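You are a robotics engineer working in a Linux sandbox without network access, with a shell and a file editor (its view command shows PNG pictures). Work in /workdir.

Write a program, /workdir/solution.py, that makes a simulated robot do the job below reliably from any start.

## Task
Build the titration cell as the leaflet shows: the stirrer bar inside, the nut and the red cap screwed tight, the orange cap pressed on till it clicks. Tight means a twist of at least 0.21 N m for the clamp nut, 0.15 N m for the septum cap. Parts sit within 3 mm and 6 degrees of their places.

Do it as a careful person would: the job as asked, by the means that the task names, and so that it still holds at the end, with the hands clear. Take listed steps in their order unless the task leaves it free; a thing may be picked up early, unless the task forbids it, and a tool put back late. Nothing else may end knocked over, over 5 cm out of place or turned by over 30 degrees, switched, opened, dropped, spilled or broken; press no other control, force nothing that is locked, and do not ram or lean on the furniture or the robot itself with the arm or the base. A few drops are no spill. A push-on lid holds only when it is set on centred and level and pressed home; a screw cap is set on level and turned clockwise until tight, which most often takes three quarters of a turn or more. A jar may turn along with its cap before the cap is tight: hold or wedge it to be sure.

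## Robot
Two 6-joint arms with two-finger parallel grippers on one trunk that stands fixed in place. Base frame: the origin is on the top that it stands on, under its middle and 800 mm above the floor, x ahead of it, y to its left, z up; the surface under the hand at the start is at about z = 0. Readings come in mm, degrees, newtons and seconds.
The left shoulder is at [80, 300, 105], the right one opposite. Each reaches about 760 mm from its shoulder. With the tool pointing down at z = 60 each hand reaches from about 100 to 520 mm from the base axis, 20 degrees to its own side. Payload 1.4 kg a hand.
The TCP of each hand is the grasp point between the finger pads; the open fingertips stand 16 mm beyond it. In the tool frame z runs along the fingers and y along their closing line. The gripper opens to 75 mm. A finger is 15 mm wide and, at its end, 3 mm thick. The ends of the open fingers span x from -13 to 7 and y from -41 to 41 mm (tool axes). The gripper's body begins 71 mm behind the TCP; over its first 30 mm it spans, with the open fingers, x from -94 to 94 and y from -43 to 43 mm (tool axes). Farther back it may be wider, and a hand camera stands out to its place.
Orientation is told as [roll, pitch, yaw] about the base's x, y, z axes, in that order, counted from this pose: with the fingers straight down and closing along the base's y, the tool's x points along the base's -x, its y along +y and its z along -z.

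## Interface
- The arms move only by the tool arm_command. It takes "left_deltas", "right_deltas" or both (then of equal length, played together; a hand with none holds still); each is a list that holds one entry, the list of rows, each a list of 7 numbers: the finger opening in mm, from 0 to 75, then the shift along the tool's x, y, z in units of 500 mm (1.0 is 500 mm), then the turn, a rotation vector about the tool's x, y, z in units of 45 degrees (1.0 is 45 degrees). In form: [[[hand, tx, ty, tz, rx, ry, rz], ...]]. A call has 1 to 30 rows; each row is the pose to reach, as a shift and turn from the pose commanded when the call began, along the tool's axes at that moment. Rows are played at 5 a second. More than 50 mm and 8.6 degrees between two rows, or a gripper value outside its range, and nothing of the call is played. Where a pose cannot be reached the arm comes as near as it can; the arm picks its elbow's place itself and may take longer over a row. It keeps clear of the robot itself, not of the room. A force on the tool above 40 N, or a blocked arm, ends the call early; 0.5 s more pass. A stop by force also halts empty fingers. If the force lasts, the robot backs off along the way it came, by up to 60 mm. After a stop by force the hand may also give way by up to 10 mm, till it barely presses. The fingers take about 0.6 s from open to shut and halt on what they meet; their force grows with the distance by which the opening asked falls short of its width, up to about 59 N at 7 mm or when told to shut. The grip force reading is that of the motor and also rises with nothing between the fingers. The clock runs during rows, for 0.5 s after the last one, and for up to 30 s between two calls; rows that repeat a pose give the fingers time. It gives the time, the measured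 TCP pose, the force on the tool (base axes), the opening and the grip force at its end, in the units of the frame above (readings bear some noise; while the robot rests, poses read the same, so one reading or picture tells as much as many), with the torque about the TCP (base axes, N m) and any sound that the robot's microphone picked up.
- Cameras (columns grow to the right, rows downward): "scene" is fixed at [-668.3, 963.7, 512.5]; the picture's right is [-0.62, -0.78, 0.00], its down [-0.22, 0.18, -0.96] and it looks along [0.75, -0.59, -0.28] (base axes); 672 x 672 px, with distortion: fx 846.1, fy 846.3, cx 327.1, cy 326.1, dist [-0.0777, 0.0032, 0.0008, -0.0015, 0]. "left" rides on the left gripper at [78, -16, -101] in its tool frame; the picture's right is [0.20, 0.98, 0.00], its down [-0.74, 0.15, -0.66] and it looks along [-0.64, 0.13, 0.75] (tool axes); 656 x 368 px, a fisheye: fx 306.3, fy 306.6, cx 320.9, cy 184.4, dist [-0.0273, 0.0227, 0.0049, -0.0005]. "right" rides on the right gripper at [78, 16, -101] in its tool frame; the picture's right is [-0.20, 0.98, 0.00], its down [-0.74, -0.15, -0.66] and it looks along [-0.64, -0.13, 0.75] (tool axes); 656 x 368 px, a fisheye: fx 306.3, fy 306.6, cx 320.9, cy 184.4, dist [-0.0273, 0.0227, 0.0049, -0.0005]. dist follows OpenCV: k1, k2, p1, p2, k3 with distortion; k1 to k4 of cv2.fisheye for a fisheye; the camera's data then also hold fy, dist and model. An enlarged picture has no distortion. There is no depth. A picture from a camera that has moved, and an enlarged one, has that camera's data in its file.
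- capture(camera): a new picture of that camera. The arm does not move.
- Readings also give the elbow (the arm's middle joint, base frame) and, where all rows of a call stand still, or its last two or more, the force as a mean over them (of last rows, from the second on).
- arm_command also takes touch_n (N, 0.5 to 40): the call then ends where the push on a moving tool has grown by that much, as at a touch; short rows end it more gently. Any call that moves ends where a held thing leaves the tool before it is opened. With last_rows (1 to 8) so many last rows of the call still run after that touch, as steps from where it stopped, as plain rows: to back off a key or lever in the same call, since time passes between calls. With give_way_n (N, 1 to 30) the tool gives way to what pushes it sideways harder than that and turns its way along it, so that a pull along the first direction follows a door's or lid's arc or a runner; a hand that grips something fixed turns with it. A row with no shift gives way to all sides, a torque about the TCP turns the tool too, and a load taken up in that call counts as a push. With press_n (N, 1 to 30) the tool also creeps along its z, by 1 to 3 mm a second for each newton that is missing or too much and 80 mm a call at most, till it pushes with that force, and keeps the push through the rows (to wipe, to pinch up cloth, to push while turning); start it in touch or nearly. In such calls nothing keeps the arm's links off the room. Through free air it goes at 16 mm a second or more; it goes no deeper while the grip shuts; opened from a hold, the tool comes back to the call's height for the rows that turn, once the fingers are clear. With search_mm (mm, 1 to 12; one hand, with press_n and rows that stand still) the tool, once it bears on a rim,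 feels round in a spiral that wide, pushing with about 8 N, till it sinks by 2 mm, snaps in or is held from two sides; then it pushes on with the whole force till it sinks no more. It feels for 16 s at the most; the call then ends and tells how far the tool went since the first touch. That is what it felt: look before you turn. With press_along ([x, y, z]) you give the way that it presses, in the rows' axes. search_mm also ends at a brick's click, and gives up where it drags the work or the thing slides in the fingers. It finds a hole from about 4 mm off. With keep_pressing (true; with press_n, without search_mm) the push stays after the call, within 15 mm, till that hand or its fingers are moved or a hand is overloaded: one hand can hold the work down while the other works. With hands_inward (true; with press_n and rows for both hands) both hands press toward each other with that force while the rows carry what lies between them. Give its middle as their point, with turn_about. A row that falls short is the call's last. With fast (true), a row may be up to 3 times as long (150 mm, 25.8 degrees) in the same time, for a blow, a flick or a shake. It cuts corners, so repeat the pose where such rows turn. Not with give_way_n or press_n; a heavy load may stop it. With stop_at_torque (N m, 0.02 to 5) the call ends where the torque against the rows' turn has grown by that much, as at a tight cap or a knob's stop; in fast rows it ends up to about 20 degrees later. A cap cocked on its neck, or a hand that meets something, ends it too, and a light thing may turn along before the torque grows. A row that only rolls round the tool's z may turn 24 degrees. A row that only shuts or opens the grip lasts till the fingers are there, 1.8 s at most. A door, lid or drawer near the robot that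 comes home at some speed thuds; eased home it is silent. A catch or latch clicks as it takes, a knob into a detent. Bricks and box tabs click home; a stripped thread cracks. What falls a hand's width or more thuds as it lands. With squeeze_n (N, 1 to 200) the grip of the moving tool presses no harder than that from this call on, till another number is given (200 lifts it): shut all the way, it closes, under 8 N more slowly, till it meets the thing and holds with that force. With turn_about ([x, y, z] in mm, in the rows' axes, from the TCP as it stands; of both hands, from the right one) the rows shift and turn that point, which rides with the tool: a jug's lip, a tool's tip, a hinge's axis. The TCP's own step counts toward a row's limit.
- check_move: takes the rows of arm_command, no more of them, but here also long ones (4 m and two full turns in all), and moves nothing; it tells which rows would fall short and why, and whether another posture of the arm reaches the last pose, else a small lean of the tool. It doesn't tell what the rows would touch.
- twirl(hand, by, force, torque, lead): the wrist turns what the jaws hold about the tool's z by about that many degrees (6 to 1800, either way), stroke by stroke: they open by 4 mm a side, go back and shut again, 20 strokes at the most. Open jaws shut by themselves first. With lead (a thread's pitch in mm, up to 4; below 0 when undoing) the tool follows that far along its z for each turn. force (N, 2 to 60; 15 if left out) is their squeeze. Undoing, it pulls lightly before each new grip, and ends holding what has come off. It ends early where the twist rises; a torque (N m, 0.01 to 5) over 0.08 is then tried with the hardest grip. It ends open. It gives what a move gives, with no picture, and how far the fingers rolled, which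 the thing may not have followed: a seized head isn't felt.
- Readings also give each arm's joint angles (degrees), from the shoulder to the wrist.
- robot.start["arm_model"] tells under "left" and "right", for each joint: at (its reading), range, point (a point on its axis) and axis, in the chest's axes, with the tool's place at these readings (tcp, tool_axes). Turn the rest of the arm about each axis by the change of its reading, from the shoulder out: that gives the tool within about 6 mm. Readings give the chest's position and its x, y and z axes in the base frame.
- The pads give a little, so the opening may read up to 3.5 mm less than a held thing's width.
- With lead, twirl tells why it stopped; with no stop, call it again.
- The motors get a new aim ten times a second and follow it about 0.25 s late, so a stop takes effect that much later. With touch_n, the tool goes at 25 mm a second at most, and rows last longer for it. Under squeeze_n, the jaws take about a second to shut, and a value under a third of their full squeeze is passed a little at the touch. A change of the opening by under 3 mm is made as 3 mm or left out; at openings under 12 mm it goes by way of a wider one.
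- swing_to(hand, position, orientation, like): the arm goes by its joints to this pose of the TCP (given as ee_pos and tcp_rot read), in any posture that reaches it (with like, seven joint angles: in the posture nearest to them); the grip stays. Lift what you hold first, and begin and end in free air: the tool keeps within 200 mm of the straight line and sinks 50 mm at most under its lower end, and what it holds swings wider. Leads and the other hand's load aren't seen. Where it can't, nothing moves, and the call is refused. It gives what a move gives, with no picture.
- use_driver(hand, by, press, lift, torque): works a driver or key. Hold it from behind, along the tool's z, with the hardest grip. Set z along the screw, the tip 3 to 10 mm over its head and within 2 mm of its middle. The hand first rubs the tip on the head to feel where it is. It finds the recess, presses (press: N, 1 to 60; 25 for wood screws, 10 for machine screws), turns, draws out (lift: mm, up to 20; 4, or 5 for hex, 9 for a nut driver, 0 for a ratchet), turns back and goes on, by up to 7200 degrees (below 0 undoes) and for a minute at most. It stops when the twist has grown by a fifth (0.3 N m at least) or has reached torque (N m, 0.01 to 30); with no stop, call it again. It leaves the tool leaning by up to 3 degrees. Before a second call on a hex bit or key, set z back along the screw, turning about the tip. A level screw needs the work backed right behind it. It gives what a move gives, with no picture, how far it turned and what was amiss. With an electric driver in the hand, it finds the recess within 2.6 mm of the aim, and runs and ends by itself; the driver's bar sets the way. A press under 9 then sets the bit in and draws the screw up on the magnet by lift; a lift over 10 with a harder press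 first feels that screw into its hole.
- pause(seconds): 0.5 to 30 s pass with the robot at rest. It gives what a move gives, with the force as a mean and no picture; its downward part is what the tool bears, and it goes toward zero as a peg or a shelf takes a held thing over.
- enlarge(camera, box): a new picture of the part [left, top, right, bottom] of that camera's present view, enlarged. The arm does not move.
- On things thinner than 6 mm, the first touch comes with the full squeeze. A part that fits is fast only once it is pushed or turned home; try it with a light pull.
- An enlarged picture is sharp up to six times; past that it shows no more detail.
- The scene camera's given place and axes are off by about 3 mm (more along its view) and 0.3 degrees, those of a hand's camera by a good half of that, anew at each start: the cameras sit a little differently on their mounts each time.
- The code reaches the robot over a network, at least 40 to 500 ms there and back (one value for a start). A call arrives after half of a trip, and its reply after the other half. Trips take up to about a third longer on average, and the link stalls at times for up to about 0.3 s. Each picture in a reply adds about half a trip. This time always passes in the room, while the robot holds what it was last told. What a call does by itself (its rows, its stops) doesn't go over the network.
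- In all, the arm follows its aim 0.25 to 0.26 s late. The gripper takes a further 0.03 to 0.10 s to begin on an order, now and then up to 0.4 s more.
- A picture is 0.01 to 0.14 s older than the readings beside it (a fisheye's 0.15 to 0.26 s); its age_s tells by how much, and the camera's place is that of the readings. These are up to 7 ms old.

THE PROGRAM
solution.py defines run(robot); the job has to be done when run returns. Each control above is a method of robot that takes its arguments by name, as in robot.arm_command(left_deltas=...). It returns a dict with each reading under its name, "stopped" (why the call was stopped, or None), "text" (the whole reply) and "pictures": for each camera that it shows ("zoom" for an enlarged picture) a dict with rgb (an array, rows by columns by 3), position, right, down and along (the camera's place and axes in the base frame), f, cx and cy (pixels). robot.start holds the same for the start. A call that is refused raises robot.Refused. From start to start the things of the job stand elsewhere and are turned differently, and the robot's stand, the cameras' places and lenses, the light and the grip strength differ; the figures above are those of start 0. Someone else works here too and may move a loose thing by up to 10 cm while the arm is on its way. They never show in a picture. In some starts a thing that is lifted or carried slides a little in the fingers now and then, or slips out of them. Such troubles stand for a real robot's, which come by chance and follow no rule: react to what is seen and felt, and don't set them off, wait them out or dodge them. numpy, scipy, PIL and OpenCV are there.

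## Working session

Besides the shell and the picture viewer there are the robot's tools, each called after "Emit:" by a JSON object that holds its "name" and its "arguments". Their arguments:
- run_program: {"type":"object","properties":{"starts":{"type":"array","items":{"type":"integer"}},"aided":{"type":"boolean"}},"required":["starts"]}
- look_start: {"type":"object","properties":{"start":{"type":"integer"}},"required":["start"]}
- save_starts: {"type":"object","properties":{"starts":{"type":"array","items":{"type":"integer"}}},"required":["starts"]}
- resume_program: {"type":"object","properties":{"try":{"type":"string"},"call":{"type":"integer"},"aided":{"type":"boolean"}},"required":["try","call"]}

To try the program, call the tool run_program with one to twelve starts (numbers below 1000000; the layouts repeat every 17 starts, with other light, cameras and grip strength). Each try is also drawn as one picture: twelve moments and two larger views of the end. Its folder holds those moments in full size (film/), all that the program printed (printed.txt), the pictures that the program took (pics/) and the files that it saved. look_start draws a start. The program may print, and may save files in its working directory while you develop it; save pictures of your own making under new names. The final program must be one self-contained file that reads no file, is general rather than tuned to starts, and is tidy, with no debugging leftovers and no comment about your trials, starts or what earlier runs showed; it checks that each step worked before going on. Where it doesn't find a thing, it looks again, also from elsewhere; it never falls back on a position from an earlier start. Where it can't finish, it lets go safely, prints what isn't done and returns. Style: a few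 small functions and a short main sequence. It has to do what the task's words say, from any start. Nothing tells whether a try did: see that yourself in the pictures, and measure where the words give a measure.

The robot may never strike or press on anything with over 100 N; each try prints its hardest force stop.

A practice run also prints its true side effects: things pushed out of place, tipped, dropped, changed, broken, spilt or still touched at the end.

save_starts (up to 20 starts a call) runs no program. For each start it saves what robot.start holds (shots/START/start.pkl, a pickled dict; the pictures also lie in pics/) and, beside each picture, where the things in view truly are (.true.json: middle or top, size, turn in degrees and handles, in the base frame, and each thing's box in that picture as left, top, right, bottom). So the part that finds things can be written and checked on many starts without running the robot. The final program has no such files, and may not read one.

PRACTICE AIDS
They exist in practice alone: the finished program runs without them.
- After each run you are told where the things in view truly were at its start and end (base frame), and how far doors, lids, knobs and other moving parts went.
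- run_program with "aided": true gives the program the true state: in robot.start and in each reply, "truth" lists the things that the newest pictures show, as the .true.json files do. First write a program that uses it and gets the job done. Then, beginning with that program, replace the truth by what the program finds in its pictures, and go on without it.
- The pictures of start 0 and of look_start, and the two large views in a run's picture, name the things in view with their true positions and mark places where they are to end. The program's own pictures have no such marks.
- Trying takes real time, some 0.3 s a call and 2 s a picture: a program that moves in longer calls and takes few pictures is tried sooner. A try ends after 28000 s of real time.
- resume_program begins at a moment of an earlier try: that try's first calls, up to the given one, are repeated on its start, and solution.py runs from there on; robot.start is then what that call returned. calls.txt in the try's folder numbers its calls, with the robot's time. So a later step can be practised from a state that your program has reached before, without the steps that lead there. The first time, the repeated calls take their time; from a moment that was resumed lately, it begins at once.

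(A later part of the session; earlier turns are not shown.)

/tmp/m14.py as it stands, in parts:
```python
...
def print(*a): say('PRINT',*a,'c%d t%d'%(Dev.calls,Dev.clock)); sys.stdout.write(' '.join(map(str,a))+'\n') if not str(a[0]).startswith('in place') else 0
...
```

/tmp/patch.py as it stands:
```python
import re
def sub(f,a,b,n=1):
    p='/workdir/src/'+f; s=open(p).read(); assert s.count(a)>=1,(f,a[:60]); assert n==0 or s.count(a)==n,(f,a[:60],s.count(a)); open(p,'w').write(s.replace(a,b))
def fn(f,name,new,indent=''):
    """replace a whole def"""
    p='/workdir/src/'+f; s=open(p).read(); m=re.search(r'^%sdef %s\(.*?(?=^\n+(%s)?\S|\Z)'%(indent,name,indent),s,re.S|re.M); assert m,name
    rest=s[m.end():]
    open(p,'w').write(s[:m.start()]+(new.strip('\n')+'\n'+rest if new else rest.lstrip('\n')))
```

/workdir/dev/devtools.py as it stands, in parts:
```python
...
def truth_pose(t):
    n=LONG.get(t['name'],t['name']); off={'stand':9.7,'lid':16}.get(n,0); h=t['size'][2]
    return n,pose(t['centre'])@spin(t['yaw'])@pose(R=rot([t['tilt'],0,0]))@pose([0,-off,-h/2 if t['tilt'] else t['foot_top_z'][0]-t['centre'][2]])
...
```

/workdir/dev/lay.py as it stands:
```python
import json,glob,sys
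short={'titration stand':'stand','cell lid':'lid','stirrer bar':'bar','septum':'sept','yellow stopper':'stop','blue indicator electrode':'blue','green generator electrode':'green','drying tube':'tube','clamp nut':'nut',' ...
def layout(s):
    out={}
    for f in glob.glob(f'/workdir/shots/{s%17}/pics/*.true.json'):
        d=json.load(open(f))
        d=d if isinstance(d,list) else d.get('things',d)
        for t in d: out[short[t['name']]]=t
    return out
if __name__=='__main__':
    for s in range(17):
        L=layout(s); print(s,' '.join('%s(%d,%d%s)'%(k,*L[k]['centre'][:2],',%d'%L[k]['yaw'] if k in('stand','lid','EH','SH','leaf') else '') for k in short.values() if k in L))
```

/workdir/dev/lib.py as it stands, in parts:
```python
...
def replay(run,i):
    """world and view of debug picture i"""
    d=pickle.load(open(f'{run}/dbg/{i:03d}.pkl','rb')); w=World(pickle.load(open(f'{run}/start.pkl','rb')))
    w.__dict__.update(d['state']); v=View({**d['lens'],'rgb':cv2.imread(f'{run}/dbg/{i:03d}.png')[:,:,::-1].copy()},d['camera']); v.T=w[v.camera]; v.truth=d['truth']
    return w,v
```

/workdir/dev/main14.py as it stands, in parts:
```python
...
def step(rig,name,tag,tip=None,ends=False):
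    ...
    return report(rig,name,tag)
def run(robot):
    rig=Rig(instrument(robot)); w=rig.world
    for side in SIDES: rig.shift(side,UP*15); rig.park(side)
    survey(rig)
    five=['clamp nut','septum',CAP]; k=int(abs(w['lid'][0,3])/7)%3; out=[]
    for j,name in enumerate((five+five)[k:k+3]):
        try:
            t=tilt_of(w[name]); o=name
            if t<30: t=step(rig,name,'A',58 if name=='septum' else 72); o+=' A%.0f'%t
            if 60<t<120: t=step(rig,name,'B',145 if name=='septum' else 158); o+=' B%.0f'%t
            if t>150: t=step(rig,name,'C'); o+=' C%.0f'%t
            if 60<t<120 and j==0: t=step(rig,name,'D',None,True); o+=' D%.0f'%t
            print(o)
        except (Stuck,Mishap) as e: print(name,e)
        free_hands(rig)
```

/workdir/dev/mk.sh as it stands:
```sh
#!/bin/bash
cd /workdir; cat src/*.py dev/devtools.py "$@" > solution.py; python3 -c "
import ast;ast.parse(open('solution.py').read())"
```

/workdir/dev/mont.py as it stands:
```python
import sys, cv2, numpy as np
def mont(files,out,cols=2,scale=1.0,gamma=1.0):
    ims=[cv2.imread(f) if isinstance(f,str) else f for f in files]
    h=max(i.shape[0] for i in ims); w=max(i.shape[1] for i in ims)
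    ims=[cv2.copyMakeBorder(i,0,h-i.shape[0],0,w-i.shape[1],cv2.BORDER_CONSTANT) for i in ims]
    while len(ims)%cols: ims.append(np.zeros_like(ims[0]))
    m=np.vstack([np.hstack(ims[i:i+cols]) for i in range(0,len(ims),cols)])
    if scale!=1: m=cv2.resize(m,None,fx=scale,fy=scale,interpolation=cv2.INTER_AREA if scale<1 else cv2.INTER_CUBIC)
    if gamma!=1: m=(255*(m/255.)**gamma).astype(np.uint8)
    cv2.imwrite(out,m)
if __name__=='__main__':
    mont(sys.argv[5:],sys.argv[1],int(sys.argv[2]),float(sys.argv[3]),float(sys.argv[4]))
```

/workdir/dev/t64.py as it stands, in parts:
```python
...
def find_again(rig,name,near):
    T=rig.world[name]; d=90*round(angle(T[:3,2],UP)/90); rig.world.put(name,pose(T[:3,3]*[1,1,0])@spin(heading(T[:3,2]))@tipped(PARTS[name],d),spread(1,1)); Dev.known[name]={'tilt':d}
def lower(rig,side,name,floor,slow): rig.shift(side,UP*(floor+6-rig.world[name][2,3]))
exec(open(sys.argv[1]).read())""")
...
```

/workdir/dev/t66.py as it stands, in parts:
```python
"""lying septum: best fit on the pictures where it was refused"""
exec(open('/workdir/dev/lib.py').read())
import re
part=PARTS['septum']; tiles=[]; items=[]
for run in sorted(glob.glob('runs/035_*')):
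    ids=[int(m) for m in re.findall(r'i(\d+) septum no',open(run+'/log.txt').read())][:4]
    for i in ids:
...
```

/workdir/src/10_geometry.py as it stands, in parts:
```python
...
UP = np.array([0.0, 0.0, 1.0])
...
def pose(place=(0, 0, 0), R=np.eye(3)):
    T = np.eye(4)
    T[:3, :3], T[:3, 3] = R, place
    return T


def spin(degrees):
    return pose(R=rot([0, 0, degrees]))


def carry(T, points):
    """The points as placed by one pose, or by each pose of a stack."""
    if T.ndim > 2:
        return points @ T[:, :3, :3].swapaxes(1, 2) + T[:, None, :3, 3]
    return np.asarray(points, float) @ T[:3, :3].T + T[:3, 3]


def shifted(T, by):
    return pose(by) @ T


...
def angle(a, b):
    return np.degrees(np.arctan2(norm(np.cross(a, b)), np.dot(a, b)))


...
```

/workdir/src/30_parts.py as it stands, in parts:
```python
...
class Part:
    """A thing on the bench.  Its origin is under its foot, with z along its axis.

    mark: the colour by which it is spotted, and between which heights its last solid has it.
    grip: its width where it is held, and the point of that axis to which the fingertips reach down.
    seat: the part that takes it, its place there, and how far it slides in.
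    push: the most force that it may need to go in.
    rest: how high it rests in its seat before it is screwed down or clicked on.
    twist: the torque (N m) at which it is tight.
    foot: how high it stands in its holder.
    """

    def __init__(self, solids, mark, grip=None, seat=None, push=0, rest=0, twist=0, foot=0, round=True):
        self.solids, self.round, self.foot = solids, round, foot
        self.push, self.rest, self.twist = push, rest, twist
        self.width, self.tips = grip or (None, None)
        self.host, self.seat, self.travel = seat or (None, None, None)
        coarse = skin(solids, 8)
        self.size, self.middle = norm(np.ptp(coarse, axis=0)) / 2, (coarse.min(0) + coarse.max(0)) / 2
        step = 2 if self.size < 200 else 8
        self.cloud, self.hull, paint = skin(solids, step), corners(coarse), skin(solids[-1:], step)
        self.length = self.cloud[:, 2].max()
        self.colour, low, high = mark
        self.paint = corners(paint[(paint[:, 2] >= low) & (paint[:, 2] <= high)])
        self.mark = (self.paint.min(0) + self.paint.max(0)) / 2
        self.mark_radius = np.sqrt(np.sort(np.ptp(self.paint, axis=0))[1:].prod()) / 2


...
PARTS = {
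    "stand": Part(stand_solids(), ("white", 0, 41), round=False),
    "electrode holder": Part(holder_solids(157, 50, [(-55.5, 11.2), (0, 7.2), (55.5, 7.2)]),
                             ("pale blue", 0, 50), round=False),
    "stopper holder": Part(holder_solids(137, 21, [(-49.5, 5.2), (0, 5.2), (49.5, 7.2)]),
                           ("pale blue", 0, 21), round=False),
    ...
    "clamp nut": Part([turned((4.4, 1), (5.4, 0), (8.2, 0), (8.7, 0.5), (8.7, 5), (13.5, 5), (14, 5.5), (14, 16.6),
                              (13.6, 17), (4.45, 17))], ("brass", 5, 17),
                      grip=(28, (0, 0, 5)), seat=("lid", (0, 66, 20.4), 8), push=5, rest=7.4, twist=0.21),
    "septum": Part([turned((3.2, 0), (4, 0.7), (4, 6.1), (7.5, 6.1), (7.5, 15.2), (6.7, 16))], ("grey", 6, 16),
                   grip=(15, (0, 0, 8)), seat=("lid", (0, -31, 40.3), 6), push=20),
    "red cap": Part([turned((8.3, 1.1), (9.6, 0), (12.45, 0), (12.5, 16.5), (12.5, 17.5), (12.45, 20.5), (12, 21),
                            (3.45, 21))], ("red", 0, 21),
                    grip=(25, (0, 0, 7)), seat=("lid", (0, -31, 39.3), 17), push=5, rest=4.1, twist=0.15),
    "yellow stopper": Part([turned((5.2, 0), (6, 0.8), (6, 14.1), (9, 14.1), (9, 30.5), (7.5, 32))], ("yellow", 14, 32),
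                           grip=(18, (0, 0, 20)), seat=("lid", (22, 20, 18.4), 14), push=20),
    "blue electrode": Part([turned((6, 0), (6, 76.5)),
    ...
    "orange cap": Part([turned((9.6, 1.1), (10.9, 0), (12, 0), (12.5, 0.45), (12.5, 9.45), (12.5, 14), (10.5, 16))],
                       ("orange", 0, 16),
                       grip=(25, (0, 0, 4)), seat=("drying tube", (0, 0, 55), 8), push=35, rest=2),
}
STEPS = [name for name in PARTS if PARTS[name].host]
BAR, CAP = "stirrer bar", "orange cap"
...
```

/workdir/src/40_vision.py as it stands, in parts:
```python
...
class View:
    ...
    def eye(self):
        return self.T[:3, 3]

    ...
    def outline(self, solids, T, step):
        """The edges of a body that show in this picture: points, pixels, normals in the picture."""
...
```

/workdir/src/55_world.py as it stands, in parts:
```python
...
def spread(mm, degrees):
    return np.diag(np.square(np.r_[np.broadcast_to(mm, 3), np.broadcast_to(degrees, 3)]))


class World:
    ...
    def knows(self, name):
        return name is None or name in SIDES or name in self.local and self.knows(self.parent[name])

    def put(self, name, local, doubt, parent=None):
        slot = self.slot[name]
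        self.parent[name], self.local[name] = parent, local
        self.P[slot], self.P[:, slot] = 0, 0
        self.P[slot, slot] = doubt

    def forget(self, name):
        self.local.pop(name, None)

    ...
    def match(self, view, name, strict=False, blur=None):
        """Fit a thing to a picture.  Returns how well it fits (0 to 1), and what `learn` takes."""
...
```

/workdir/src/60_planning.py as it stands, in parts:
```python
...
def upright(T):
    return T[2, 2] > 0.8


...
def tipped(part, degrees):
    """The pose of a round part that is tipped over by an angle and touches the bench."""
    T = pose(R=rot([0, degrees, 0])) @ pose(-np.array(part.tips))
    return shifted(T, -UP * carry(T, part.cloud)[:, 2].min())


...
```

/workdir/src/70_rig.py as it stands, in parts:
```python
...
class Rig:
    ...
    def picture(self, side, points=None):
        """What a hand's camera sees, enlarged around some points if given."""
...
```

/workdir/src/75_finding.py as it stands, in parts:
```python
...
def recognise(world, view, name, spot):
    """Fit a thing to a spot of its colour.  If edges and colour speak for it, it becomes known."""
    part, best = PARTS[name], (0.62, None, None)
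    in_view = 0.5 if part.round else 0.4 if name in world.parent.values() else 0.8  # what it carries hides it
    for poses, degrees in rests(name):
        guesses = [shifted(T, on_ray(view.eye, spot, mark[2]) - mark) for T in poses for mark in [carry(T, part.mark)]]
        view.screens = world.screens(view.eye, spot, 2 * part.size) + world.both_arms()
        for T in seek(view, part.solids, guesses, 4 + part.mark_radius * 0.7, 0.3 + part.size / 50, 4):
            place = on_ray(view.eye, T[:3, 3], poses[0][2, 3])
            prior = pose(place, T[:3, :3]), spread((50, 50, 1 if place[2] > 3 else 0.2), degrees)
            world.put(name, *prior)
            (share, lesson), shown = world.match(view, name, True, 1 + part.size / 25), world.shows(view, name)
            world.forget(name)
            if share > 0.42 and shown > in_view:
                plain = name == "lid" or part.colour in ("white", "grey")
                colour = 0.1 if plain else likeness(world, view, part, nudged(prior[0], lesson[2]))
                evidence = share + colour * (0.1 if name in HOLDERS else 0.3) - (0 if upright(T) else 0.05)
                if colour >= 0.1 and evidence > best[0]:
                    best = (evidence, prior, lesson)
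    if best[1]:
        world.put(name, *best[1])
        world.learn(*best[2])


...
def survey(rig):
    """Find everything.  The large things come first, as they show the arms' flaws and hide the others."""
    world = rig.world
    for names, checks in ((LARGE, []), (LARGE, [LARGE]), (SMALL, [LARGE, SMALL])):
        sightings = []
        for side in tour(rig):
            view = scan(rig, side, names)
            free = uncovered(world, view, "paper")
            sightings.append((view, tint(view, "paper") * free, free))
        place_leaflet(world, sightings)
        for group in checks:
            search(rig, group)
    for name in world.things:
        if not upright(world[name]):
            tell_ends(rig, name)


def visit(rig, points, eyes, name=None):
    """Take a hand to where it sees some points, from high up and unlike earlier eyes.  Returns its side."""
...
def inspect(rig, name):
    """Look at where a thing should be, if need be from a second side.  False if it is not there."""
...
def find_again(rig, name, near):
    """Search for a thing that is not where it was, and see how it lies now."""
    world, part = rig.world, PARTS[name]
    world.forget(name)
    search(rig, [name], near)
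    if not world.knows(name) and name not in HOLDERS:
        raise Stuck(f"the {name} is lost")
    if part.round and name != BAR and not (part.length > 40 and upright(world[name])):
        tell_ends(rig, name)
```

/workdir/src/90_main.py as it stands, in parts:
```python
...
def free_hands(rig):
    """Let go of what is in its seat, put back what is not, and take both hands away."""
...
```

View /tmp/a.png

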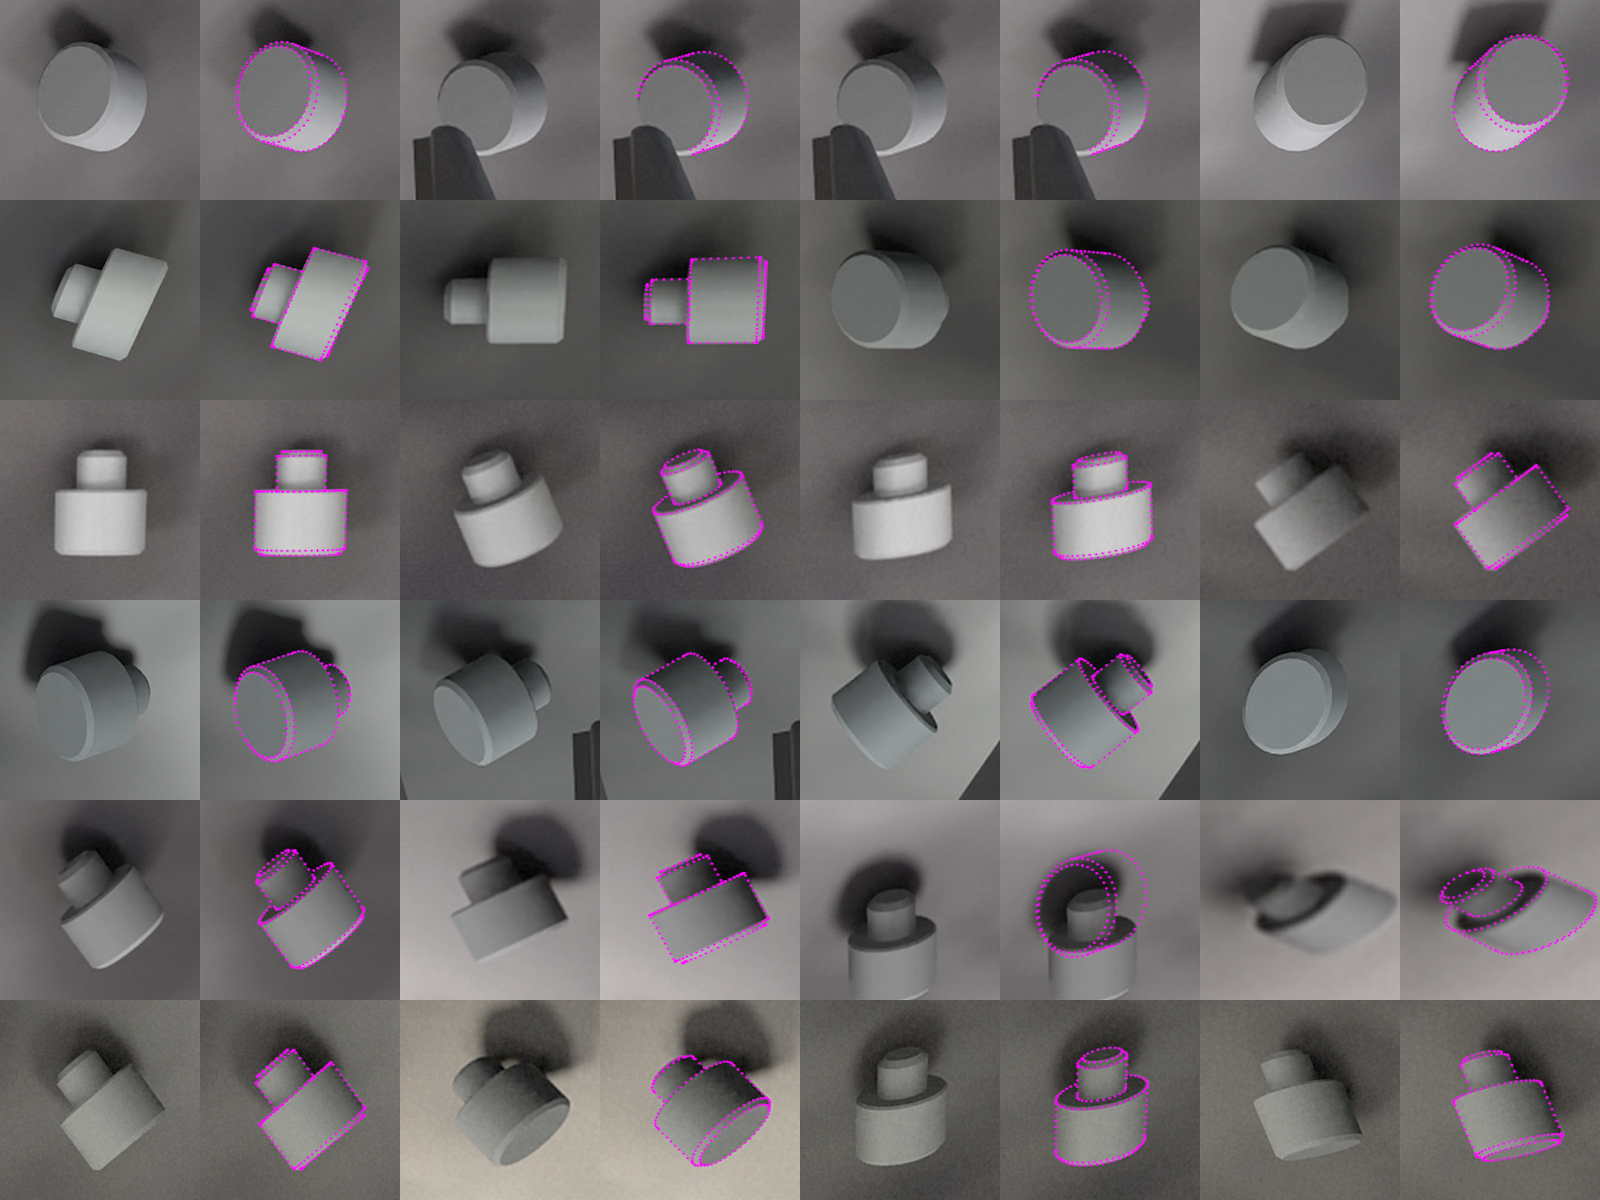

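```bash
cd /workdir && python3 - <<'PY'
exec(open('/workdir/dev/patch.py').read())
sub('30_parts.py','''    foot: how high it stands in its holder.
    """

    def __init__(self, solids, mark, grip=None, seat=None, push=0, rest=0, twist=0, foot=0, round=True):
        self.solids, self.round, self.foot = solids, round, foot
''','''    foot: how high it stands in its holder.
    tilts: the angles to the upright at which it can come to rest when it has fallen.
    """

    def __init__(self, solids, mark, grip=None, seat=None, push=0, rest=0, twist=0, foot=0, tilts=(90,), round=True):
        self.solids, self.round, self.foot, self.tilts = solids, round, foot, tilts
''')
sub('30_parts.py','''(13.6, 17), (4.45, 17))], ("brass", 5, 17),
''','''(13.6, 17), (4.45, 17))], ("brass", 5, 17), tilts=(43, 90, 180),
''')
sub('30_parts.py','''seat=("lid", (0, -31, 40.3), 6), push=20),''','''seat=("lid", (0, -31, 40.3), 6), push=20, tilts=(58, 90, 180)),''')
sub('30_parts.py','''(3.45, 21))], ("red", 0, 21),
''','''(3.45, 21))], ("red", 0, 21), tilts=(90, 180),
''')
sub('30_parts.py','''seat=("lid", (22, 20, 18.4), 14), push=20),''','''seat=("lid", (22, 20, 18.4), 14), push=20, tilts=(90, 180)),''')
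sub('30_parts.py','''                       ("orange", 0, 16),
''','''                       ("orange", 0, 16), tilts=(90, 180),
''')
fn('75_finding.py','rests','''
def rests(part):
    """The ways in which a thing may rest, each with the doubt in its tilt and turn."""
    if not part.round:
        return [([spin(a) for a in range(0, 360, 10)], (0.2, 0.2, 10))]
    fallen = [([tipped(part, tilt)], (0.2, 0.2, 1)) if tilt == 180 else
              ([spin(a) @ tipped(part, tilt) for a in range(0, 360, 15)], (5, 5, 10)) for tilt in part.tilts]
    return [([pose(UP * part.foot)], (1, 1, 1) if part.foot else (0.2, 0.2, 1)), *fallen]
''')
sub('75_finding.py','in rests(name):','in rests(part):')
fn('75_finding.py','tell_ends','''
def other_rests(part, T):
    """The poses on the bench that a part at a pose could be taken for."""
    bearing = np.degrees(np.arctan2(T[1, 2], T[0, 2]))
    ways = [spin(bearing + turn) @ tipped(part, tilt) for tilt in (0, *part.tilts)
            for turn in ((0, 180) if tilt % 180 else (0,))]
    return [shifted(way, carry(T - way, part.mark) * [1, 1, 0]) for way in ways if angle(way[:3, 2], T[:3, 2]) > 15]


def tell_ends(rig, name):
    """See from three sides whether a part that may have fallen rests otherwise than it seemed."""
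    world, part = rig.world, PARTS[name]
    ways = [world[name], *other_rests(part, world[name])]
    eyes, votes, around = [], 5 * np.eye(len(ways))[0], np.vstack([carry(way, part.hull) for way in ways])
    for _ in range(3):
        side = visit(rig, around[::len(around) // 30], eyes, name)
        if side:
            view = rig.picture(side, around)
            for k, way in enumerate(ways):
                world.put(name, way, spread((4, 4, 1), 3))
                votes[k] += (world.match(view, name)[0] - 0.45) * len(view.outline(part.solids, way, 1)[0])
    world.put(name, ways[votes.argmax()], spread((4, 4, 1), 3))
    inspect(rig, name)
''')
sub('75_finding.py','''    if part.round and name != BAR and not (part.length > 40 and upright(world[name])):
        tell_ends''','''    if 180 in part.tilts or not upright(world[name]):
        tell_ends''')
PY
cat > dev/t67.py <<'PY'
"""replay: recognise on refused septum pictures, and the vote on all ENDS pictures (also from wrong first guesses)"""
exec(open('/workdir/dev/lib.py').read())
import re,time
builtins.print({n:len(PARTS[n].hull) for n in STEPS})
if sys.argv[1]=='r':
  for run in sorted(glob.glob('runs/035_*')):
    out=[]
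    for i,x,y in re.findall(r'i(\d+) septum no \[\s*(\S+?)\.\s+(\S+?)\.',open(run+'/log.txt').read())[:6]:
        w,v=replay(run,int(i)); w.forget('septum'); t0=time.time(); recognise(w,v,'septum',np.array([float(x),float(y),11.]))
        out.append('%.0f'%angle(w['septum'][:3,2],UP) if w.knows('septum') else '-')
    builtins.print(run[-3:],out,'%.1fs'%(time.time()-t0),flush=True)
else:
  for run in sorted(glob.glob('runs/03[45]_*')):
    for name,p,true in re.findall(r'ENDS (.*) from p(\d+) first tilt \d+ true (\d+)',open(run+'/log.txt').read()):
        part=PARTS[name]; w,v=replay(run,int(p)); T=w[name]; ways=[T,*other_rests(part,T)]; votes=np.zeros(len(ways))
        for i in range(int(p),int(p)+3):
            w,v=replay(run,i)
            for k,way in enumerate(ways):
                w.put(name,way,spread((4,4,1),3)); votes[k]+=(w.match(v,name)[0]-.45)*len(v.outline(part.solids,way,1)[0])
        builtins.print(run[-3:],name,true,[round(angle(x[:3,2],UP)) for x in ways],votes.round(),'' if votes.argmax()==0 else 'WRONG',flush=True)
PY
export OMP_NUM_THREADS=1; python3 dev/t67.py r > /tmp/r.txt 2>&1 & python3 dev/t67.py v > /tmp/v.txt 2>&1; wait; cat /tmp/r.txt /tmp/v.txt
```

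```text
{'stirrer bar': 11, 'lid': 139, 'clamp nut': 45, 'septum': 20, 'red cap': 36, 'yellow stopper': 28, 'blue electrode': 25, 'green electrode': 46, 'drying tube': 20, 'orange cap': 31}
401 ['57', '57', '-', '57', '57', '58'] 1.1s
402 ['58', '58', '58', '58', '-', '58'] 1.1s
404 ['58', '-', '-', '58', '57', '-'] 1.2s
405 ['57', '57', '58', '58', '57', '56'] 1.1s
407 ['59', '60', '-', '-', '58', '-'] 1.1s
408 ['60', '58', '-', '58', '58', '58'] 1.1s
{'stirrer bar': 11, 'lid': 139, 'clamp nut': 45, 'septum': 20, 'red cap': 36, 'yellow stopper': 28, 'blue electrode': 25, 'green electrode': 46, 'drying tube': 20, 'orange cap': 31}
400 red cap 90 [89, 0, 90, 180] [ 300. -139.   98. -139.] 
400 red cap 180 [180, 0, 90, 90] [ 334.  134. -204. -197.] 
400 red cap 90 [90, 0, 90, 180] [ 260. -183.   89. -162.] 
400 red cap 90 [90, 0, 90, 180] [ 255. -152.   58. -168.] 
400 yellow stopper 90 [90, 0, 90, 180] [ 201. -112.   -5. -141.] 
400 yellow stopper 180 [180, 0, 90, 90] [ 206.  -37. -134.  -75.] 
400 yellow stopper 90 [90, 0, 90, 180] [ 226. -108.  -10. -134.] 
400 orange cap 180 [180, 0, 90, 90] [ 470.  160. -180. -145.] 
400 orange cap 180 [180, 0, 90, 90] [ 442.  129. -103. -170.] 
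401 orange cap 90 [89, 0, 90, 180] [ 355. -109.   34. -216.] 
401 orange cap 180 [180, 0, 90, 90] [ 457.  138. -165. -139.] 
401 orange cap 90 [91, 0, 90, 180] [ 396. -112.   71. -203.] 
401 orange cap 90 [91, 0, 90, 180] [ 386. -145.   59. -215.] 
401 clamp nut 90 [89, 0, 43, 43, 90, 180] [ 258. -118. -118. -194.  -18. -231.] 
401 clamp nut 90 [89, 0, 43, 43, 90, 180] [ 255. -113. -119. -205.  -13. -229.] 
402 orange cap 180 [180, 0, 90, 90] [ 472.  158.  -91. -124.] 
402 orange cap 90 [88, 0, 90, 180] [ 320. -141.  -11. -242.] 
402 clamp nut 90 [90, 0, 43, 43, 90, 180] [ 287. -152. -130. -193.   51. -276.] 
402 clamp nut 90 [90, 0, 43, 43, 90, 180] [ 285. -139. -129. -178.   66. -249.] 
404 clamp nut 90 [90, 0, 43, 43, 90, 180] [ 346. -141. -143. -142.  113. -238.] 
404 clamp nut 180 [180, 0, 43, 43, 90, 90] [ 388.  175.  -93. -174. -147. -243.] 
404 clamp nut 90 [90, 0, 43, 43, 90, 180] [ 351. -128. -153. -134.   96. -256.] 
404 clamp nut 90 [90, 0, 43, 43, 90, 180] [ 357. -149. -145. -142.  105. -249.] 
404 orange cap 180 [180, 0, 90, 90] [ 456.  130. -135. -116.] 
404 orange cap 180 [180, 0, 90, 90] [ 439.  114. -166. -149.] 
405 orange cap 180 [180, 0, 90, 90] [ 483.  123. -132. -175.] 
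405 orange cap 90 [90, 0, 90, 180] [ 348. -122.   42. -184.] 
405 clamp nut 0 [0, 43, 43, 90, 90, 180] [ 224. -202. -186. -273. -239.  -45.] 
407 orange cap 180 [180, 0, 90, 90] [ 502.  111.  -94. -172.] 
407 orange cap 92 [93, 0, 90, 180] [ 411.  -81.  101. -196.] 
407 clamp nut 90 [90, 0, 43, 43, 90, 180] [ 241. -136. -160. -183.   40. -250.] 
407 clamp nut 90 [90, 0, 43, 43, 90, 180] [ 250. -142. -141. -186.   43. -234.] 
408 orange cap 180 [180, 0, 90, 90] [ 473.  144. -101. -161.] 
408 orange cap 90 [89, 0, 90, 180] [ 385. -109.   80. -190.] 
408 orange cap 180 [180, 0, 90, 90] [427. 212. -16. -18.] 
408 clamp nut 180 [180, 0, 43, 43, 90, 90] [ 356.  149. -132. -158. -187. -219.] 
408 clamp nut 90 [90, 0, 43, 43, 90, 180] [ 327. -144. -140. -126.  120. -221.] 
```

```bash
cd /workdir && python3 - <<'PY'
exec(open('/workdir/dev/patch.py').read())
sub('75_finding.py','around[::len(around) // 30]','around[::len(around) // 30 + 1]')
s=open('dev/main14.py').read()
s=s[:s.index('def run(robot):')]+'''_sv=survey
def survey(rig):
    _sv(rig); w=rig.world; k=int(abs(w['lid'][0,3])/7)%3; o=''
    for name,tips in [[('septum',[58]),(CAP,[72])],[('septum',[80]),('red cap',[72])],[('septum',[58,140]),('clamp nut',[72])]][k]:
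        o+=name
        for tip in tips:
            try: o+=' %.0f'%step(rig,name,'A',tip)
            except (Stuck,Mishap) as e: print(name,e)
        free_hands(rig); o+='; '
    print(o)
'''
open('dev/main15.py','w').write(s)
PY
export OMP_NUM_THREADS=1; cat dev/main12.py dev/main15.py > /tmp/m15.py; sed -i 's/d=90\*round(angle(T\[:3,2\],UP)\/90)/d=min((0,*PARTS[name].tilts),key=lambda t:abs(t-angle(T[:3,2],UP)))/' dev/t64.py; cat dev/t18.py | head -40; (timeout 550 python3 dev/t64.py /tmp/m15.py 3 2>&1 | tail -8) & (timeout 550 python3 dev/t64.py /tmp/m15.py 10 2>&1 | tail -8); wait
```

```text
exec(open('/workdir/dev/fake.py').read())
s=int(sys.argv[2]); os.makedirs(f'/tmp/dry{s}',exist_ok=True); os.chdir(f'/tmp/dry{s}'); f=Fake(s); World.measure=lambda s,v,n,*a: True; World.shows=lambda s,v,n: 1
def survey(rig):
    tw=true_world(s)
    for n in tw.things: rig.world.put(n,tw[n],spread(1,1))
_p=pinch
def pinch(rig,side,name,sq): f.width=width_in_hand(rig.world,side,name)-1.5; return _p(rig,side,name,sq)
def lower(rig,side,name,floor,slow): rig.shift(side,UP*(max(floor,0)+PARTS[name].rest-rig.world[name][2,3]))
tw_n=[0]
def twist(rig,side,axis): tw_n[0]+=1; return .5*(tw_n[0]%10>5)
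_pr=press
def press(rig,*a): _pr(rig,*a); rig.heard='snap'
_lg=let_go
def let_go(rig,side,name,parent):
    f.width=0
    _lg(rig,side,name,parent)
    if parent and name!='stirrer bar': rig.world.local[name]=pose(PARTS[name].seat)
def picture(self,side,points=None): v=self.lenses[side]; v.T=self.world[v.camera]; return v
Rig.picture=picture
exec(open(sys.argv[1]).read())
run(f)
septum 58; orange cap 90; 
the lid does not go in
the lid does not go in
the lid does not go in
the lid does not go in
the lid does not go in
the lid does not go in
the lid could not be put in place; not done: lid, clamp nut, septum, red cap, yellow stopper, blue electrode, green electrode, drying tube, orange cap
septum 0; red cap 90; 
the lid does not go in
the lid does not go in
the lid does not go in
the lid does not go in
the lid does not go in
the lid does not go in
the lid could not be put in place; not done: lid, clamp nut, septum, red cap, yellow stopper, blue electrode, green electrode, drying tube, orange cap
```

```bash
cd /workdir && head -20 /tmp/dry10/log.txt | cut -c1-200; sed -i 's/def lower(rig,side,name,floor,slow): rig.shift(side,UP\*(floor+6-rig.world\[name\]\[2,3\]))/_lw=lower\ndef lower(rig,side,name,floor,slow): _lw(rig,side,name,floor,slow) if slow else rig.shift(side,UP*(floor+6-rig.world[name][2,3]))/' dev/t64.py; cat dev/t64.py
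```

```text
   ! 1 ['']
   ! 3 ['']
   ! 4 ['']
   ! 6 ['']
SURVEY 6 calls 0 pics 0s common nan ?stand ?electrode holder ?stopper holder ?leaflet ?stirrer bar ?lid ?clamp nut ?septum ?red cap ?yellow stopper ?blue electrode ?green electrode ?drying tube ?orang
plan right lean 25 stop (array([ 340.  , -446.78,    3.13]), array([0.  , 0.85, 0.53])) air 12.0
   ! 7 ['']
   ! 9 ['']
   ! 10 ['']
   ! 11 ['']
   ! 12 ['']
   ! 13 ['']
   ! 14 ['']
   ! 16 ['']
   ! 17 ['']
   ! 18 ['']
   ! 19 ['']
  lower c19 off seat [ 124.6  -612.37  -37.17] tilt 58.0 lag [ 0.  0. -0.  0.  0.  0.] F [0, 0, 0] [0, 0, 0]  g 13.5
   ! 20 ['']
   ! 21 ['']
src=open('/workdir/dev/t18.py').read().replace("exec(open(sys.argv[1]).read())","""
def find_again(rig,name,near):
    T=rig.world[name]; d=min((0,*PARTS[name].tilts),key=lambda t:abs(t-angle(T[:3,2],UP))); rig.world.put(name,pose(T[:3,3]*[1,1,0])@spin(heading(T[:3,2]))@tipped(PARTS[name],d),spread(1,1)); Dev.known[name]={'tilt':d}
_lw=lower
def lower(rig,side,name,floor,slow): _lw(rig,side,name,floor,slow) if slow else rig.shift(side,UP*(floor+6-rig.world[name][2,3]))
exec(open(sys.argv[1]).read())""")
exec(src)
```

```bash
cd /workdir && export OMP_NUM_THREADS=1; (timeout 550 python3 dev/t64.py /tmp/m15.py 3 2>&1 | tail -8) & (timeout 550 python3 dev/t64.py /tmp/m15.py 10 2>&1 | tail -8); wait; grep -v '^   !' /tmp/dry10/log.txt | head -20 | cut -c1-170; python3 - <<'PY'
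exec(open('/workdir/dev/lib.py').read())
from lay import layout
for s in range(17):
    L=layout(s); t=[v for v in L.values() if v['name']=='cell lid']
    builtins.print(s,int(abs(truth_pose(t[0])[1][0,3])/7)%3 if t else None,end=' | ')
PY
```

```text
numpy/_core/fromnumeric.py:3860: RuntimeWarning: Mean of empty slice.
  return _methods._mean(a, axis=axis, dtype=dtype,
numpy/_core/_methods.py:144: RuntimeWarning: invalid value encountered in scalar divide
  ret = ret.dtype.type(ret / rcount)
septum 58; orange cap 90; 
tight: clamp nut, 0.50 N m
tight: red cap, 0.50 N m
clicked: orange cap
  return _methods._mean(a, axis=axis, dtype=dtype,
numpy/_core/_methods.py:144: RuntimeWarning: invalid value encountered in scalar divide
  ret = ret.dtype.type(ret / rcount)
A no hand gets at the septum
septum 0; red cap 90; 
tight: clamp nut, 0.50 N m
tight: red cap, 0.50 N m
clicked: orange cap
SURVEY 6 calls 0 pics 0s common nan ?stand ?electrode holder ?stopper holder ?leaflet ?stirrer bar ?lid ?clamp nut ?septum ?red cap ?yellow stopper ?blue electrode ?green
plan right lean 25 stop (array([ 340.  , -446.78,    3.13]), array([0.  , 0.85, 0.53])) air 12.0
  lower c19 off seat [ 124.6  -612.37  -37.17] tilt 58.0 lag [ 0.  0. -0.  0.  0.  0.] F [0, 0, 0] [0, 0, 0]  g 13.5
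let go septum None c21
refound septum [ 340.   -453.57    3.13] [0.   0.85 0.53] {'tilt': 58} c21
STATE A septum est tilt 58 [ 340.   -447.12    7.16] true tilt 58 None yaw None axis 90 p6 c21 t0
plan left lean 40 stop (array([360.  , 156.2 ,  11.41]), array([0.  , 0.95, 0.31])) air 12.0
  lower c40 off seat [ 56.   468.2  -80.59] tilt 72.0 lag [0. 0. 0. 0. 0. 0.] F [0, 0, 0] [0, 0, 0]  g 23.5
let go orange cap None c42
refound orange cap [360.  152.2  12.5] [-0.  1.  0.] {'tilt': 90} c42
STATE A orange cap est tilt 90 [360.   160.2   11.66] true tilt 90 None yaw None axis 90 p12 c42 t0
PRINT septum 58; orange cap 90;  c48 t0
== stirrer bar c48
plan right lean 8 stop None air 12.0
held [ 2.55 -0.   33.29] [-0.14  0.   -0.99] 6.5
hands ['left', 'right']
  align c63 off seat [ 6.59  5.73 54.38] tilt 20.0 lag [0. 0. 0. 0. 0. 0.] F [0, 0, 0] [0, 0, 0]  g 6.5
let go stirrer bar stand c66
truth None 
PRINT in place: stirrer bar c67 t0
0 0 | 1 0 | 2 0 | 3 1 | 4 1 | 5 1 | 6 2 | 7 0 | 8 0 | 9 0 | 10 0 | 11 1 | 12 2 | 13 2 | 14 2 | 15 2 | 16 0 | 
```

```bash
cd /workdir && dev/mk.sh dev/main12.py dev/main15.py
```

```text
(no output)
```

Emit:
{"name": "run_program", "arguments": {"starts": [409,415,412,413,403,422], "aided": true}}

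```text
start 409: the program ran to its end; ended at 3007 s after 1380 calls; force stops 0; side effects: none; picture: runs/036_start409/film.png
truly, at the start (base frame, mm): titration stand middle [173.0, -11.0, 67.0], turned 117.0 degrees; cell lid middle [331.0, 177.0, 24.0], turned -115.0 degrees; stirrer bar middle [301.0, -155.0, 15.0], turned -35.0 degrees; septum middle [438.0, -400.0, 8.0], turned -64.0 degrees; yellow stopper middle [545.0, -362.0, 16.0], turned -105.0 degrees; blue indicator electrode middle [391.0, -239.0, 65.0], turned -75.0 degrees; green generator electrode middle [519.0, -276.0, 49.0], turned 161.0 degrees; drying tube middle [406.0, -293.0, 69.0], turned -75.0 degrees; clamp nut middle [449.0, 243.0, 9.0], turned -92.0 degrees; septum cap middle [280.0, 390.0, 11.0], turned 50.0 degrees; drying tube cap middle [291.0, 294.0, 8.0], turned -4.0 degrees; electrode holder middle [391.0, -239.0, 25.0], turned -75.0 degrees; stopper holder middle [260.0, -290.0, 11.0], turned -90.0 degrees; leaflet middle [583.0, 218.0, 133.0], turned -90.0 degrees
truly, at the end (base frame, mm): titration stand middle [173.0, -10.0, 67.0], turned 117.0 degrees; cell lid middle [167.0, -14.0, 129.0], turned 117.0 degrees; stirrer bar middle [188.0, -14.0, 50.0], turned -16.0 degrees; septum middle [209.0, 8.0, 154.0], turned -40.0 degrees; yellow stopper middle [154.0, 4.0, 140.0], turned -115.0 degrees; blue indicator electrode middle [174.0, -35.0, 121.0], turned -16.0 degrees; green generator electrode middle [182.0, -7.0, 121.0], turned -149.0 degrees; drying tube middle [182.0, -7.0, 189.0], turned -8.0 degrees; clamp nut middle [123.0, -36.0, 135.0], turned 154.0 degrees; septum cap middle [209.0, 8.0, 155.0], turned -37.0 degrees; drying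 tube cap middle [182.0, -7.0, 219.0], turned -95.0 degrees; stopper holder middle [260.0, -290.0, 11.0], turned -90.0 degrees; electrode holder middle [391.0, -239.0, 25.0], turned -75.0 degrees
A no hand gets at the septum
septum 58 58; clamp nut 90; 
tight: clamp nut, 0.34 N m
tight: red cap, 0.37 N m
clicked: orange cap

start 415: the program ran to its end; ended at 2989 s after 1554 calls; force stops 0; side effects: none; picture: runs/036_start415/film.png
truly, at the start (base frame, mm): titration stand middle [346.0, 80.0, 67.0], turned -86.0 degrees; cell lid middle [356.0, 272.0, 24.0], turned -92.0 degrees; stirrer bar middle [228.0, 56.0, 15.0], turned 67.0 degrees; septum middle [309.0, -330.0, 8.0], turned -23.0 degrees; blue indicator electrode middle [489.0, -64.0, 65.0], turned -89.0 degrees; green generator electrode middle [232.0, -37.0, 49.0], turned -76.0 degrees; drying tube middle [490.0, -120.0, 69.0], turned -89.0 degrees; clamp nut middle [242.0, 242.0, 9.0], turned -34.0 degrees; septum cap middle [419.0, 368.0, 11.0], turned 90.0 degrees; drying tube cap middle [323.0, 434.0, 8.0], turned 144.0 degrees; leaflet middle [572.0, 343.0, 133.0], turned -90.0 degrees; stopper holder middle [260.0, -190.0, 11.0], turned -90.0 degrees; electrode holder middle [489.0, -64.0, 25.0], turned -89.0 degrees
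truly, at the end (base frame, mm): titration stand middle [346.0, 80.0, 67.0], turned -85.0 degrees; cell lid middle [352.0, 79.0, 129.0], turned -85.0 degrees; stirrer bar middle [333.0, 87.0, 50.0], turned -135.0 degrees; yellow stopper middle [358.0, 58.0, 140.0], turned 56.0 degrees; blue indicator electrode middle [354.0, 102.0, 121.0], turned -67.0 degrees; green generator electrode middle [336.0, 78.0, 121.0], turned -123.0 degrees; drying tube middle [337.0, 78.0, 189.0], turned -55.0 degrees; clamp nut middle [402.0, 84.0, 135.0], turned -116.0 degrees; septum cap middle [305.0, 76.0, 155.0], turned 142.0 degrees; drying tube cap middle [337.0, 78.0, 219.0], turned 89.0 degrees; stopper holder middle [260.0, -190.0, 11.0], turned -90.0 degrees; leaflet middle [572.0, 343.0, 133.0], turned -90.0 degrees
septum 90; red cap 90; 
tight: clamp nut, 0.39 N m
tight: red cap, 0.36 N m
clicked: orange cap

start 412: the program ran to its end; ended at 3436 s after 1398 calls; force stops 0; side effects: none; picture: runs/036_start412/film.png
truly, at the start (base frame, mm): titration stand middle [304.0, 15.0, 67.0], turned 10.0 degrees; cell lid middle [376.0, 271.0, 24.0], turned -25.0 degrees; septum middle [301.0, -192.0, 8.0], turned 99.0 degrees; yellow stopper middle [188.0, -255.0, 9.0], turned 95.0 degrees; blue indicator electrode middle [367.0, -204.0, 65.0], turned -83.0 degrees; green generator electrode middle [507.0, -133.0, 49.0], turned 115.0 degrees; drying tube middle [374.0, -260.0, 69.0], turned -83.0 degrees; clamp nut middle [183.0, 175.0, 9.0], turned -96.0 degrees; septum cap middle [299.0, 152.0, 11.0], turned -164.0 degrees; drying tube cap middle [128.0, -45.0, 8.0], turned 93.0 degrees; electrode holder middle [367.0, -204.0, 25.0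], turned -83.0 degrees; leaflet middle [578.0, 368.0, 133.0], turned -91.0 degrees; stopper holder middle [250.0, -188.0, 11.0], turned -82.0 degrees
truly, at the end (base frame, mm): titration stand middle [304.0, 15.0, 67.0], turned 10.0 degrees; cell lid middle [302.0, 21.0, 129.0], turned 9.0 degrees; stirrer bar middle [300.0, -3.0, 50.0], turned -39.0 degrees; septum middle [309.0, -25.0, 154.0], turned 140.0 degrees; yellow stopper middle [324.0, 29.0, 140.0], turned -20.0 degrees; blue indicator electrode middle [280.0, 22.0, 121.0], turned -43.0 degrees; green generator electrode middle [305.0, 5.0, 121.0], turned -156.0 degrees; drying tube middle [305.0, 6.0, 189.0], turned -45.0 degrees; septum cap middle [310.0, -25.0, 155.0], turned 116.0 degrees; drying tube cap middle [305.0, 6.0, 219.0], turned 141.0 degrees; stopper holder middle [250.0, -188.0, 11.0], turned -82.0 degrees; electrode holder middle [367.0, -204.0, 25.0], turned -83.0 degrees; leaflet middle [578.0, 368.0, 133.0], turned -91.0 degrees
septum 90; red cap 90; 
tight: clamp nut, 0.40 N m
tight: red cap, 0.35 N m
clicked: orange cap

start 413: the program ran to its end; ended at 3223 s after 1393 calls; force stops 0; side effects: none; picture: runs/036_start413/film.png
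truly, at the start (base frame, mm): titration stand middle [316.0, -57.0, 67.0], turned -81.0 degrees; cell lid middle [263.0, 214.0, 24.0], turned 179.0 degrees; stirrer bar middle [110.0, -176.0, 15.0], turned 9.0 degrees; septum middle [160.0, -476.0, 8.0], turned -97.0 degrees; yellow stopper middle [129.0, -137.0, 16.0], turned 117.0 degrees; blue indicator electrode middle [395.0, -324.0, 65.0], turned -69.0 degrees; green generator electrode middle [214.0, -213.0, 49.0], turned -78.0 degrees; drying tube middle [424.0, -372.0, 69.0], turned -57.0 degrees; clamp nut middle [63.0, -120.0, 9.0], turned 79.0 degrees; septum cap middle [260.0, 59.0, 11.0], turned 35.0 degrees; drying tube cap middle [152.0, 205.0, 8.0], turned -19.0 degrees; electrode holder middle [395.0, -324.0, 25.0], turned -57.0 degrees; stopper holder middle [210.0, -340.0, 11.0], turned -90.0 degrees; leaflet middle [532.0, 97.0, 133.0], turned -90.0 degrees
truly, at the end (base frame, mm): titration stand middle [316.0, -57.0, 67.0], turned -81.0 degrees; cell lid middle [322.0, -56.0, 129.0], turned -80.0 degrees; stirrer bar middle [298.0, -64.0, 50.0], turned -52.0 degrees; yellow stopper middle [330.0, -78.0, 140.0], turned 140.0 degrees; blue indicator electrode middle [322.0, -34.0, 121.0], turned -26.0 degrees; green generator electrode middle [307.0, -59.0, 121.0], turned -46.0 degrees; drying tube middle [307.0, -59.0, 189.0], turned -6.0 degrees; clamp nut middle [371.0, -48.0, 135.0], turned 86.0 degrees; septum cap middle [276.0, -64.0, 155.0], turned 15.0 degrees; drying tube cap middle [307.0, -59.0, 219.0], turned -57.0 degrees; stopper holder middle [210.0, -340.0, 11.0], turned -90.0 degrees; electrode holder middle [395.0, -324.0, 25.0], turned -57.0 degrees
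A no hand gets at the septum
A the red cap slipped out of the fingers
septum 0; red cap 0; 
the lid is not where it was
tight: clamp nut, 0.39 N m
tight: red cap, 0.33 N m
clicked: orange cap

start 403: the program ran to its end; ended at 3098 s after 1519 calls; force stops 0; side effects: none; picture: runs/036_start403/film.png
truly, at the start (base frame, mm): titration stand middle [286.0, 29.0, 67.0], turned -44.0 degrees; cell lid middle [318.0, 304.0, 24.0], turned 124.0 degrees; stirrer bar middle [461.0, -25.0, 15.0], turned -77.0 degrees; septum middle [320.0, -211.0, 8.0], turned 17.0 degrees; yellow stopper middle [511.0, -164.0, 16.0], turned 140.0 degrees; blue indicator electrode middle [372.0, -182.0, 65.0], turned -87.0 degrees; green generator electrode middle [457.0, -276.0, 49.0], turned 105.0 degrees; drying tube middle [375.0, -238.0, 69.0], turned -87.0 degrees; clamp nut middle [435.0, 300.0, 9.0], turned 108.0 degrees; septum cap middle [131.0, 81.0, 11.0], turned 111.0 degrees; drying tube cap middle [448.0, -87.0, 8.0], turned 14.0 degrees; electrode holder middle [372.0, -182.0, 25.0], turned -87.0 degrees; leaflet middle [579.0, 350.0, 133.0], turned -90.0 degrees; stopper holder middle [260.0, -190.0, 11.0], turned -90.0 degrees
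truly, at the end (base frame, mm): titration stand middle [286.0, 29.0, 67.0], turned -44.0 degrees; cell lid middle [291.0, 33.0, 129.0], turned -43.0 degrees; stirrer bar middle [283.0, 25.0, 50.0], turned -113.0 degrees; septum middle [259.0, -1.0, 154.0], turned 14.0 degrees; yellow stopper middle [310.0, 21.0, 140.0], turned -174.0 degrees; blue indicator electrode middle [278.0, 51.0, 121.0], turned -51.0 degrees; green generator electrode middle [280.0, 22.0, 121.0], turned 170.0 degrees; drying tube middle [280.0, 22.0, 189.0], turned -43.0 degrees; clamp nut middle [325.0, 69.0, 135.0], turned 58.0 degrees; septum cap middle [258.0, -1.0, 155.0], turned 69.0 degrees; drying tube cap middle [280.0, 22.0, 219.0], turned -74.0 degrees; stopper holder middle [260.0, -190.0, 11.0], turned -90.0 degrees; electrode holder middle [372.0, -182.0, 25.0], turned -87.0 degrees; leaflet middle [579.0, 350.0, 133.0], turned -90.0 degrees
septum 58; orange cap 180; 
the lid is not where it was
tight: clamp nut, 0.40 N m
tight: red cap, 0.33 N m
clicked: orange cap

start 422: the program ran to its end; ended at 2741 s after 1408 calls; force stops 0; side effects: none; picture: runs/036_start422/film.png
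truly, at the start (base frame, mm): titration stand middle [437.0, 98.0, 67.0], turned 87.0 degrees; cell lid middle [220.0, 379.0, 24.0], turned 22.0 degrees; stirrer bar middle [307.0, -114.0, 15.0], turned 164.0 degrees; septum middle [460.0, -73.0, 8.0], turned 22.0 degrees; yellow stopper middle [378.0, -190.0, 16.0], turned 9.0 degrees; blue indicator electrode middle [386.0, -74.0, 65.0], turned -102.0 degrees; green generator electrode middle [326.0, -207.0, 49.0], turned -21.0 degrees; drying tube middle [374.0, -129.0, 69.0], turned -102.0 degrees; clamp nut middle [367.0, 435.0, 9.0], turned 111.0 degrees; septum cap middle [370.0, 232.0, 11.0], turned -39.0 degrees; drying tube cap middle [285.0, 94.0, 8.0], turned -75.0 degrees; leaflet middle [542.0, 485.0, 133.0], turned -95.0 degrees; electrode holder middle [386.0, -74.0, 25.0], turned -102.0 degrees; stopper holder middle [260.0, -90.0, 11.0], turned -90.0 degrees
truly, at the end (base frame, mm): titration stand middle [437.0, 98.0, 67.0], turned 87.0 degrees; cell lid middle [431.0, 98.0, 129.0], turned 87.0 degrees; stirrer bar middle [446.0, 92.0, 50.0], turned -113.0 degrees; septum middle [478.0, 95.0, 154.0], turned -43.0 degrees; yellow stopper middle [428.0, 120.0, 140.0], turned 137.0 degrees; blue indicator electrode middle [426.0, 76.0, 121.0], turned -85.0 degrees; green generator electrode middle [447.0, 97.0, 121.0], turned 67.0 degrees; drying tube middle [447.0, 97.0, 189.0], turned -76.0 degrees; clamp nut middle [381.0, 100.0, 135.0], turned 87.0 degrees; septum cap middle [478.0, 95.0, 155.0], turned -156.0 degrees; drying tube cap middle [447.0, 97.0, 219.0], turned -73.0 degrees; leaflet middle [542.0, 485.0, 133.0], turned -95.0 degrees
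septum 90; red cap 90; 
tight: clamp nut, 0.39 N m
tight: red cap, 0.35 N m
clicked: orange cap
```

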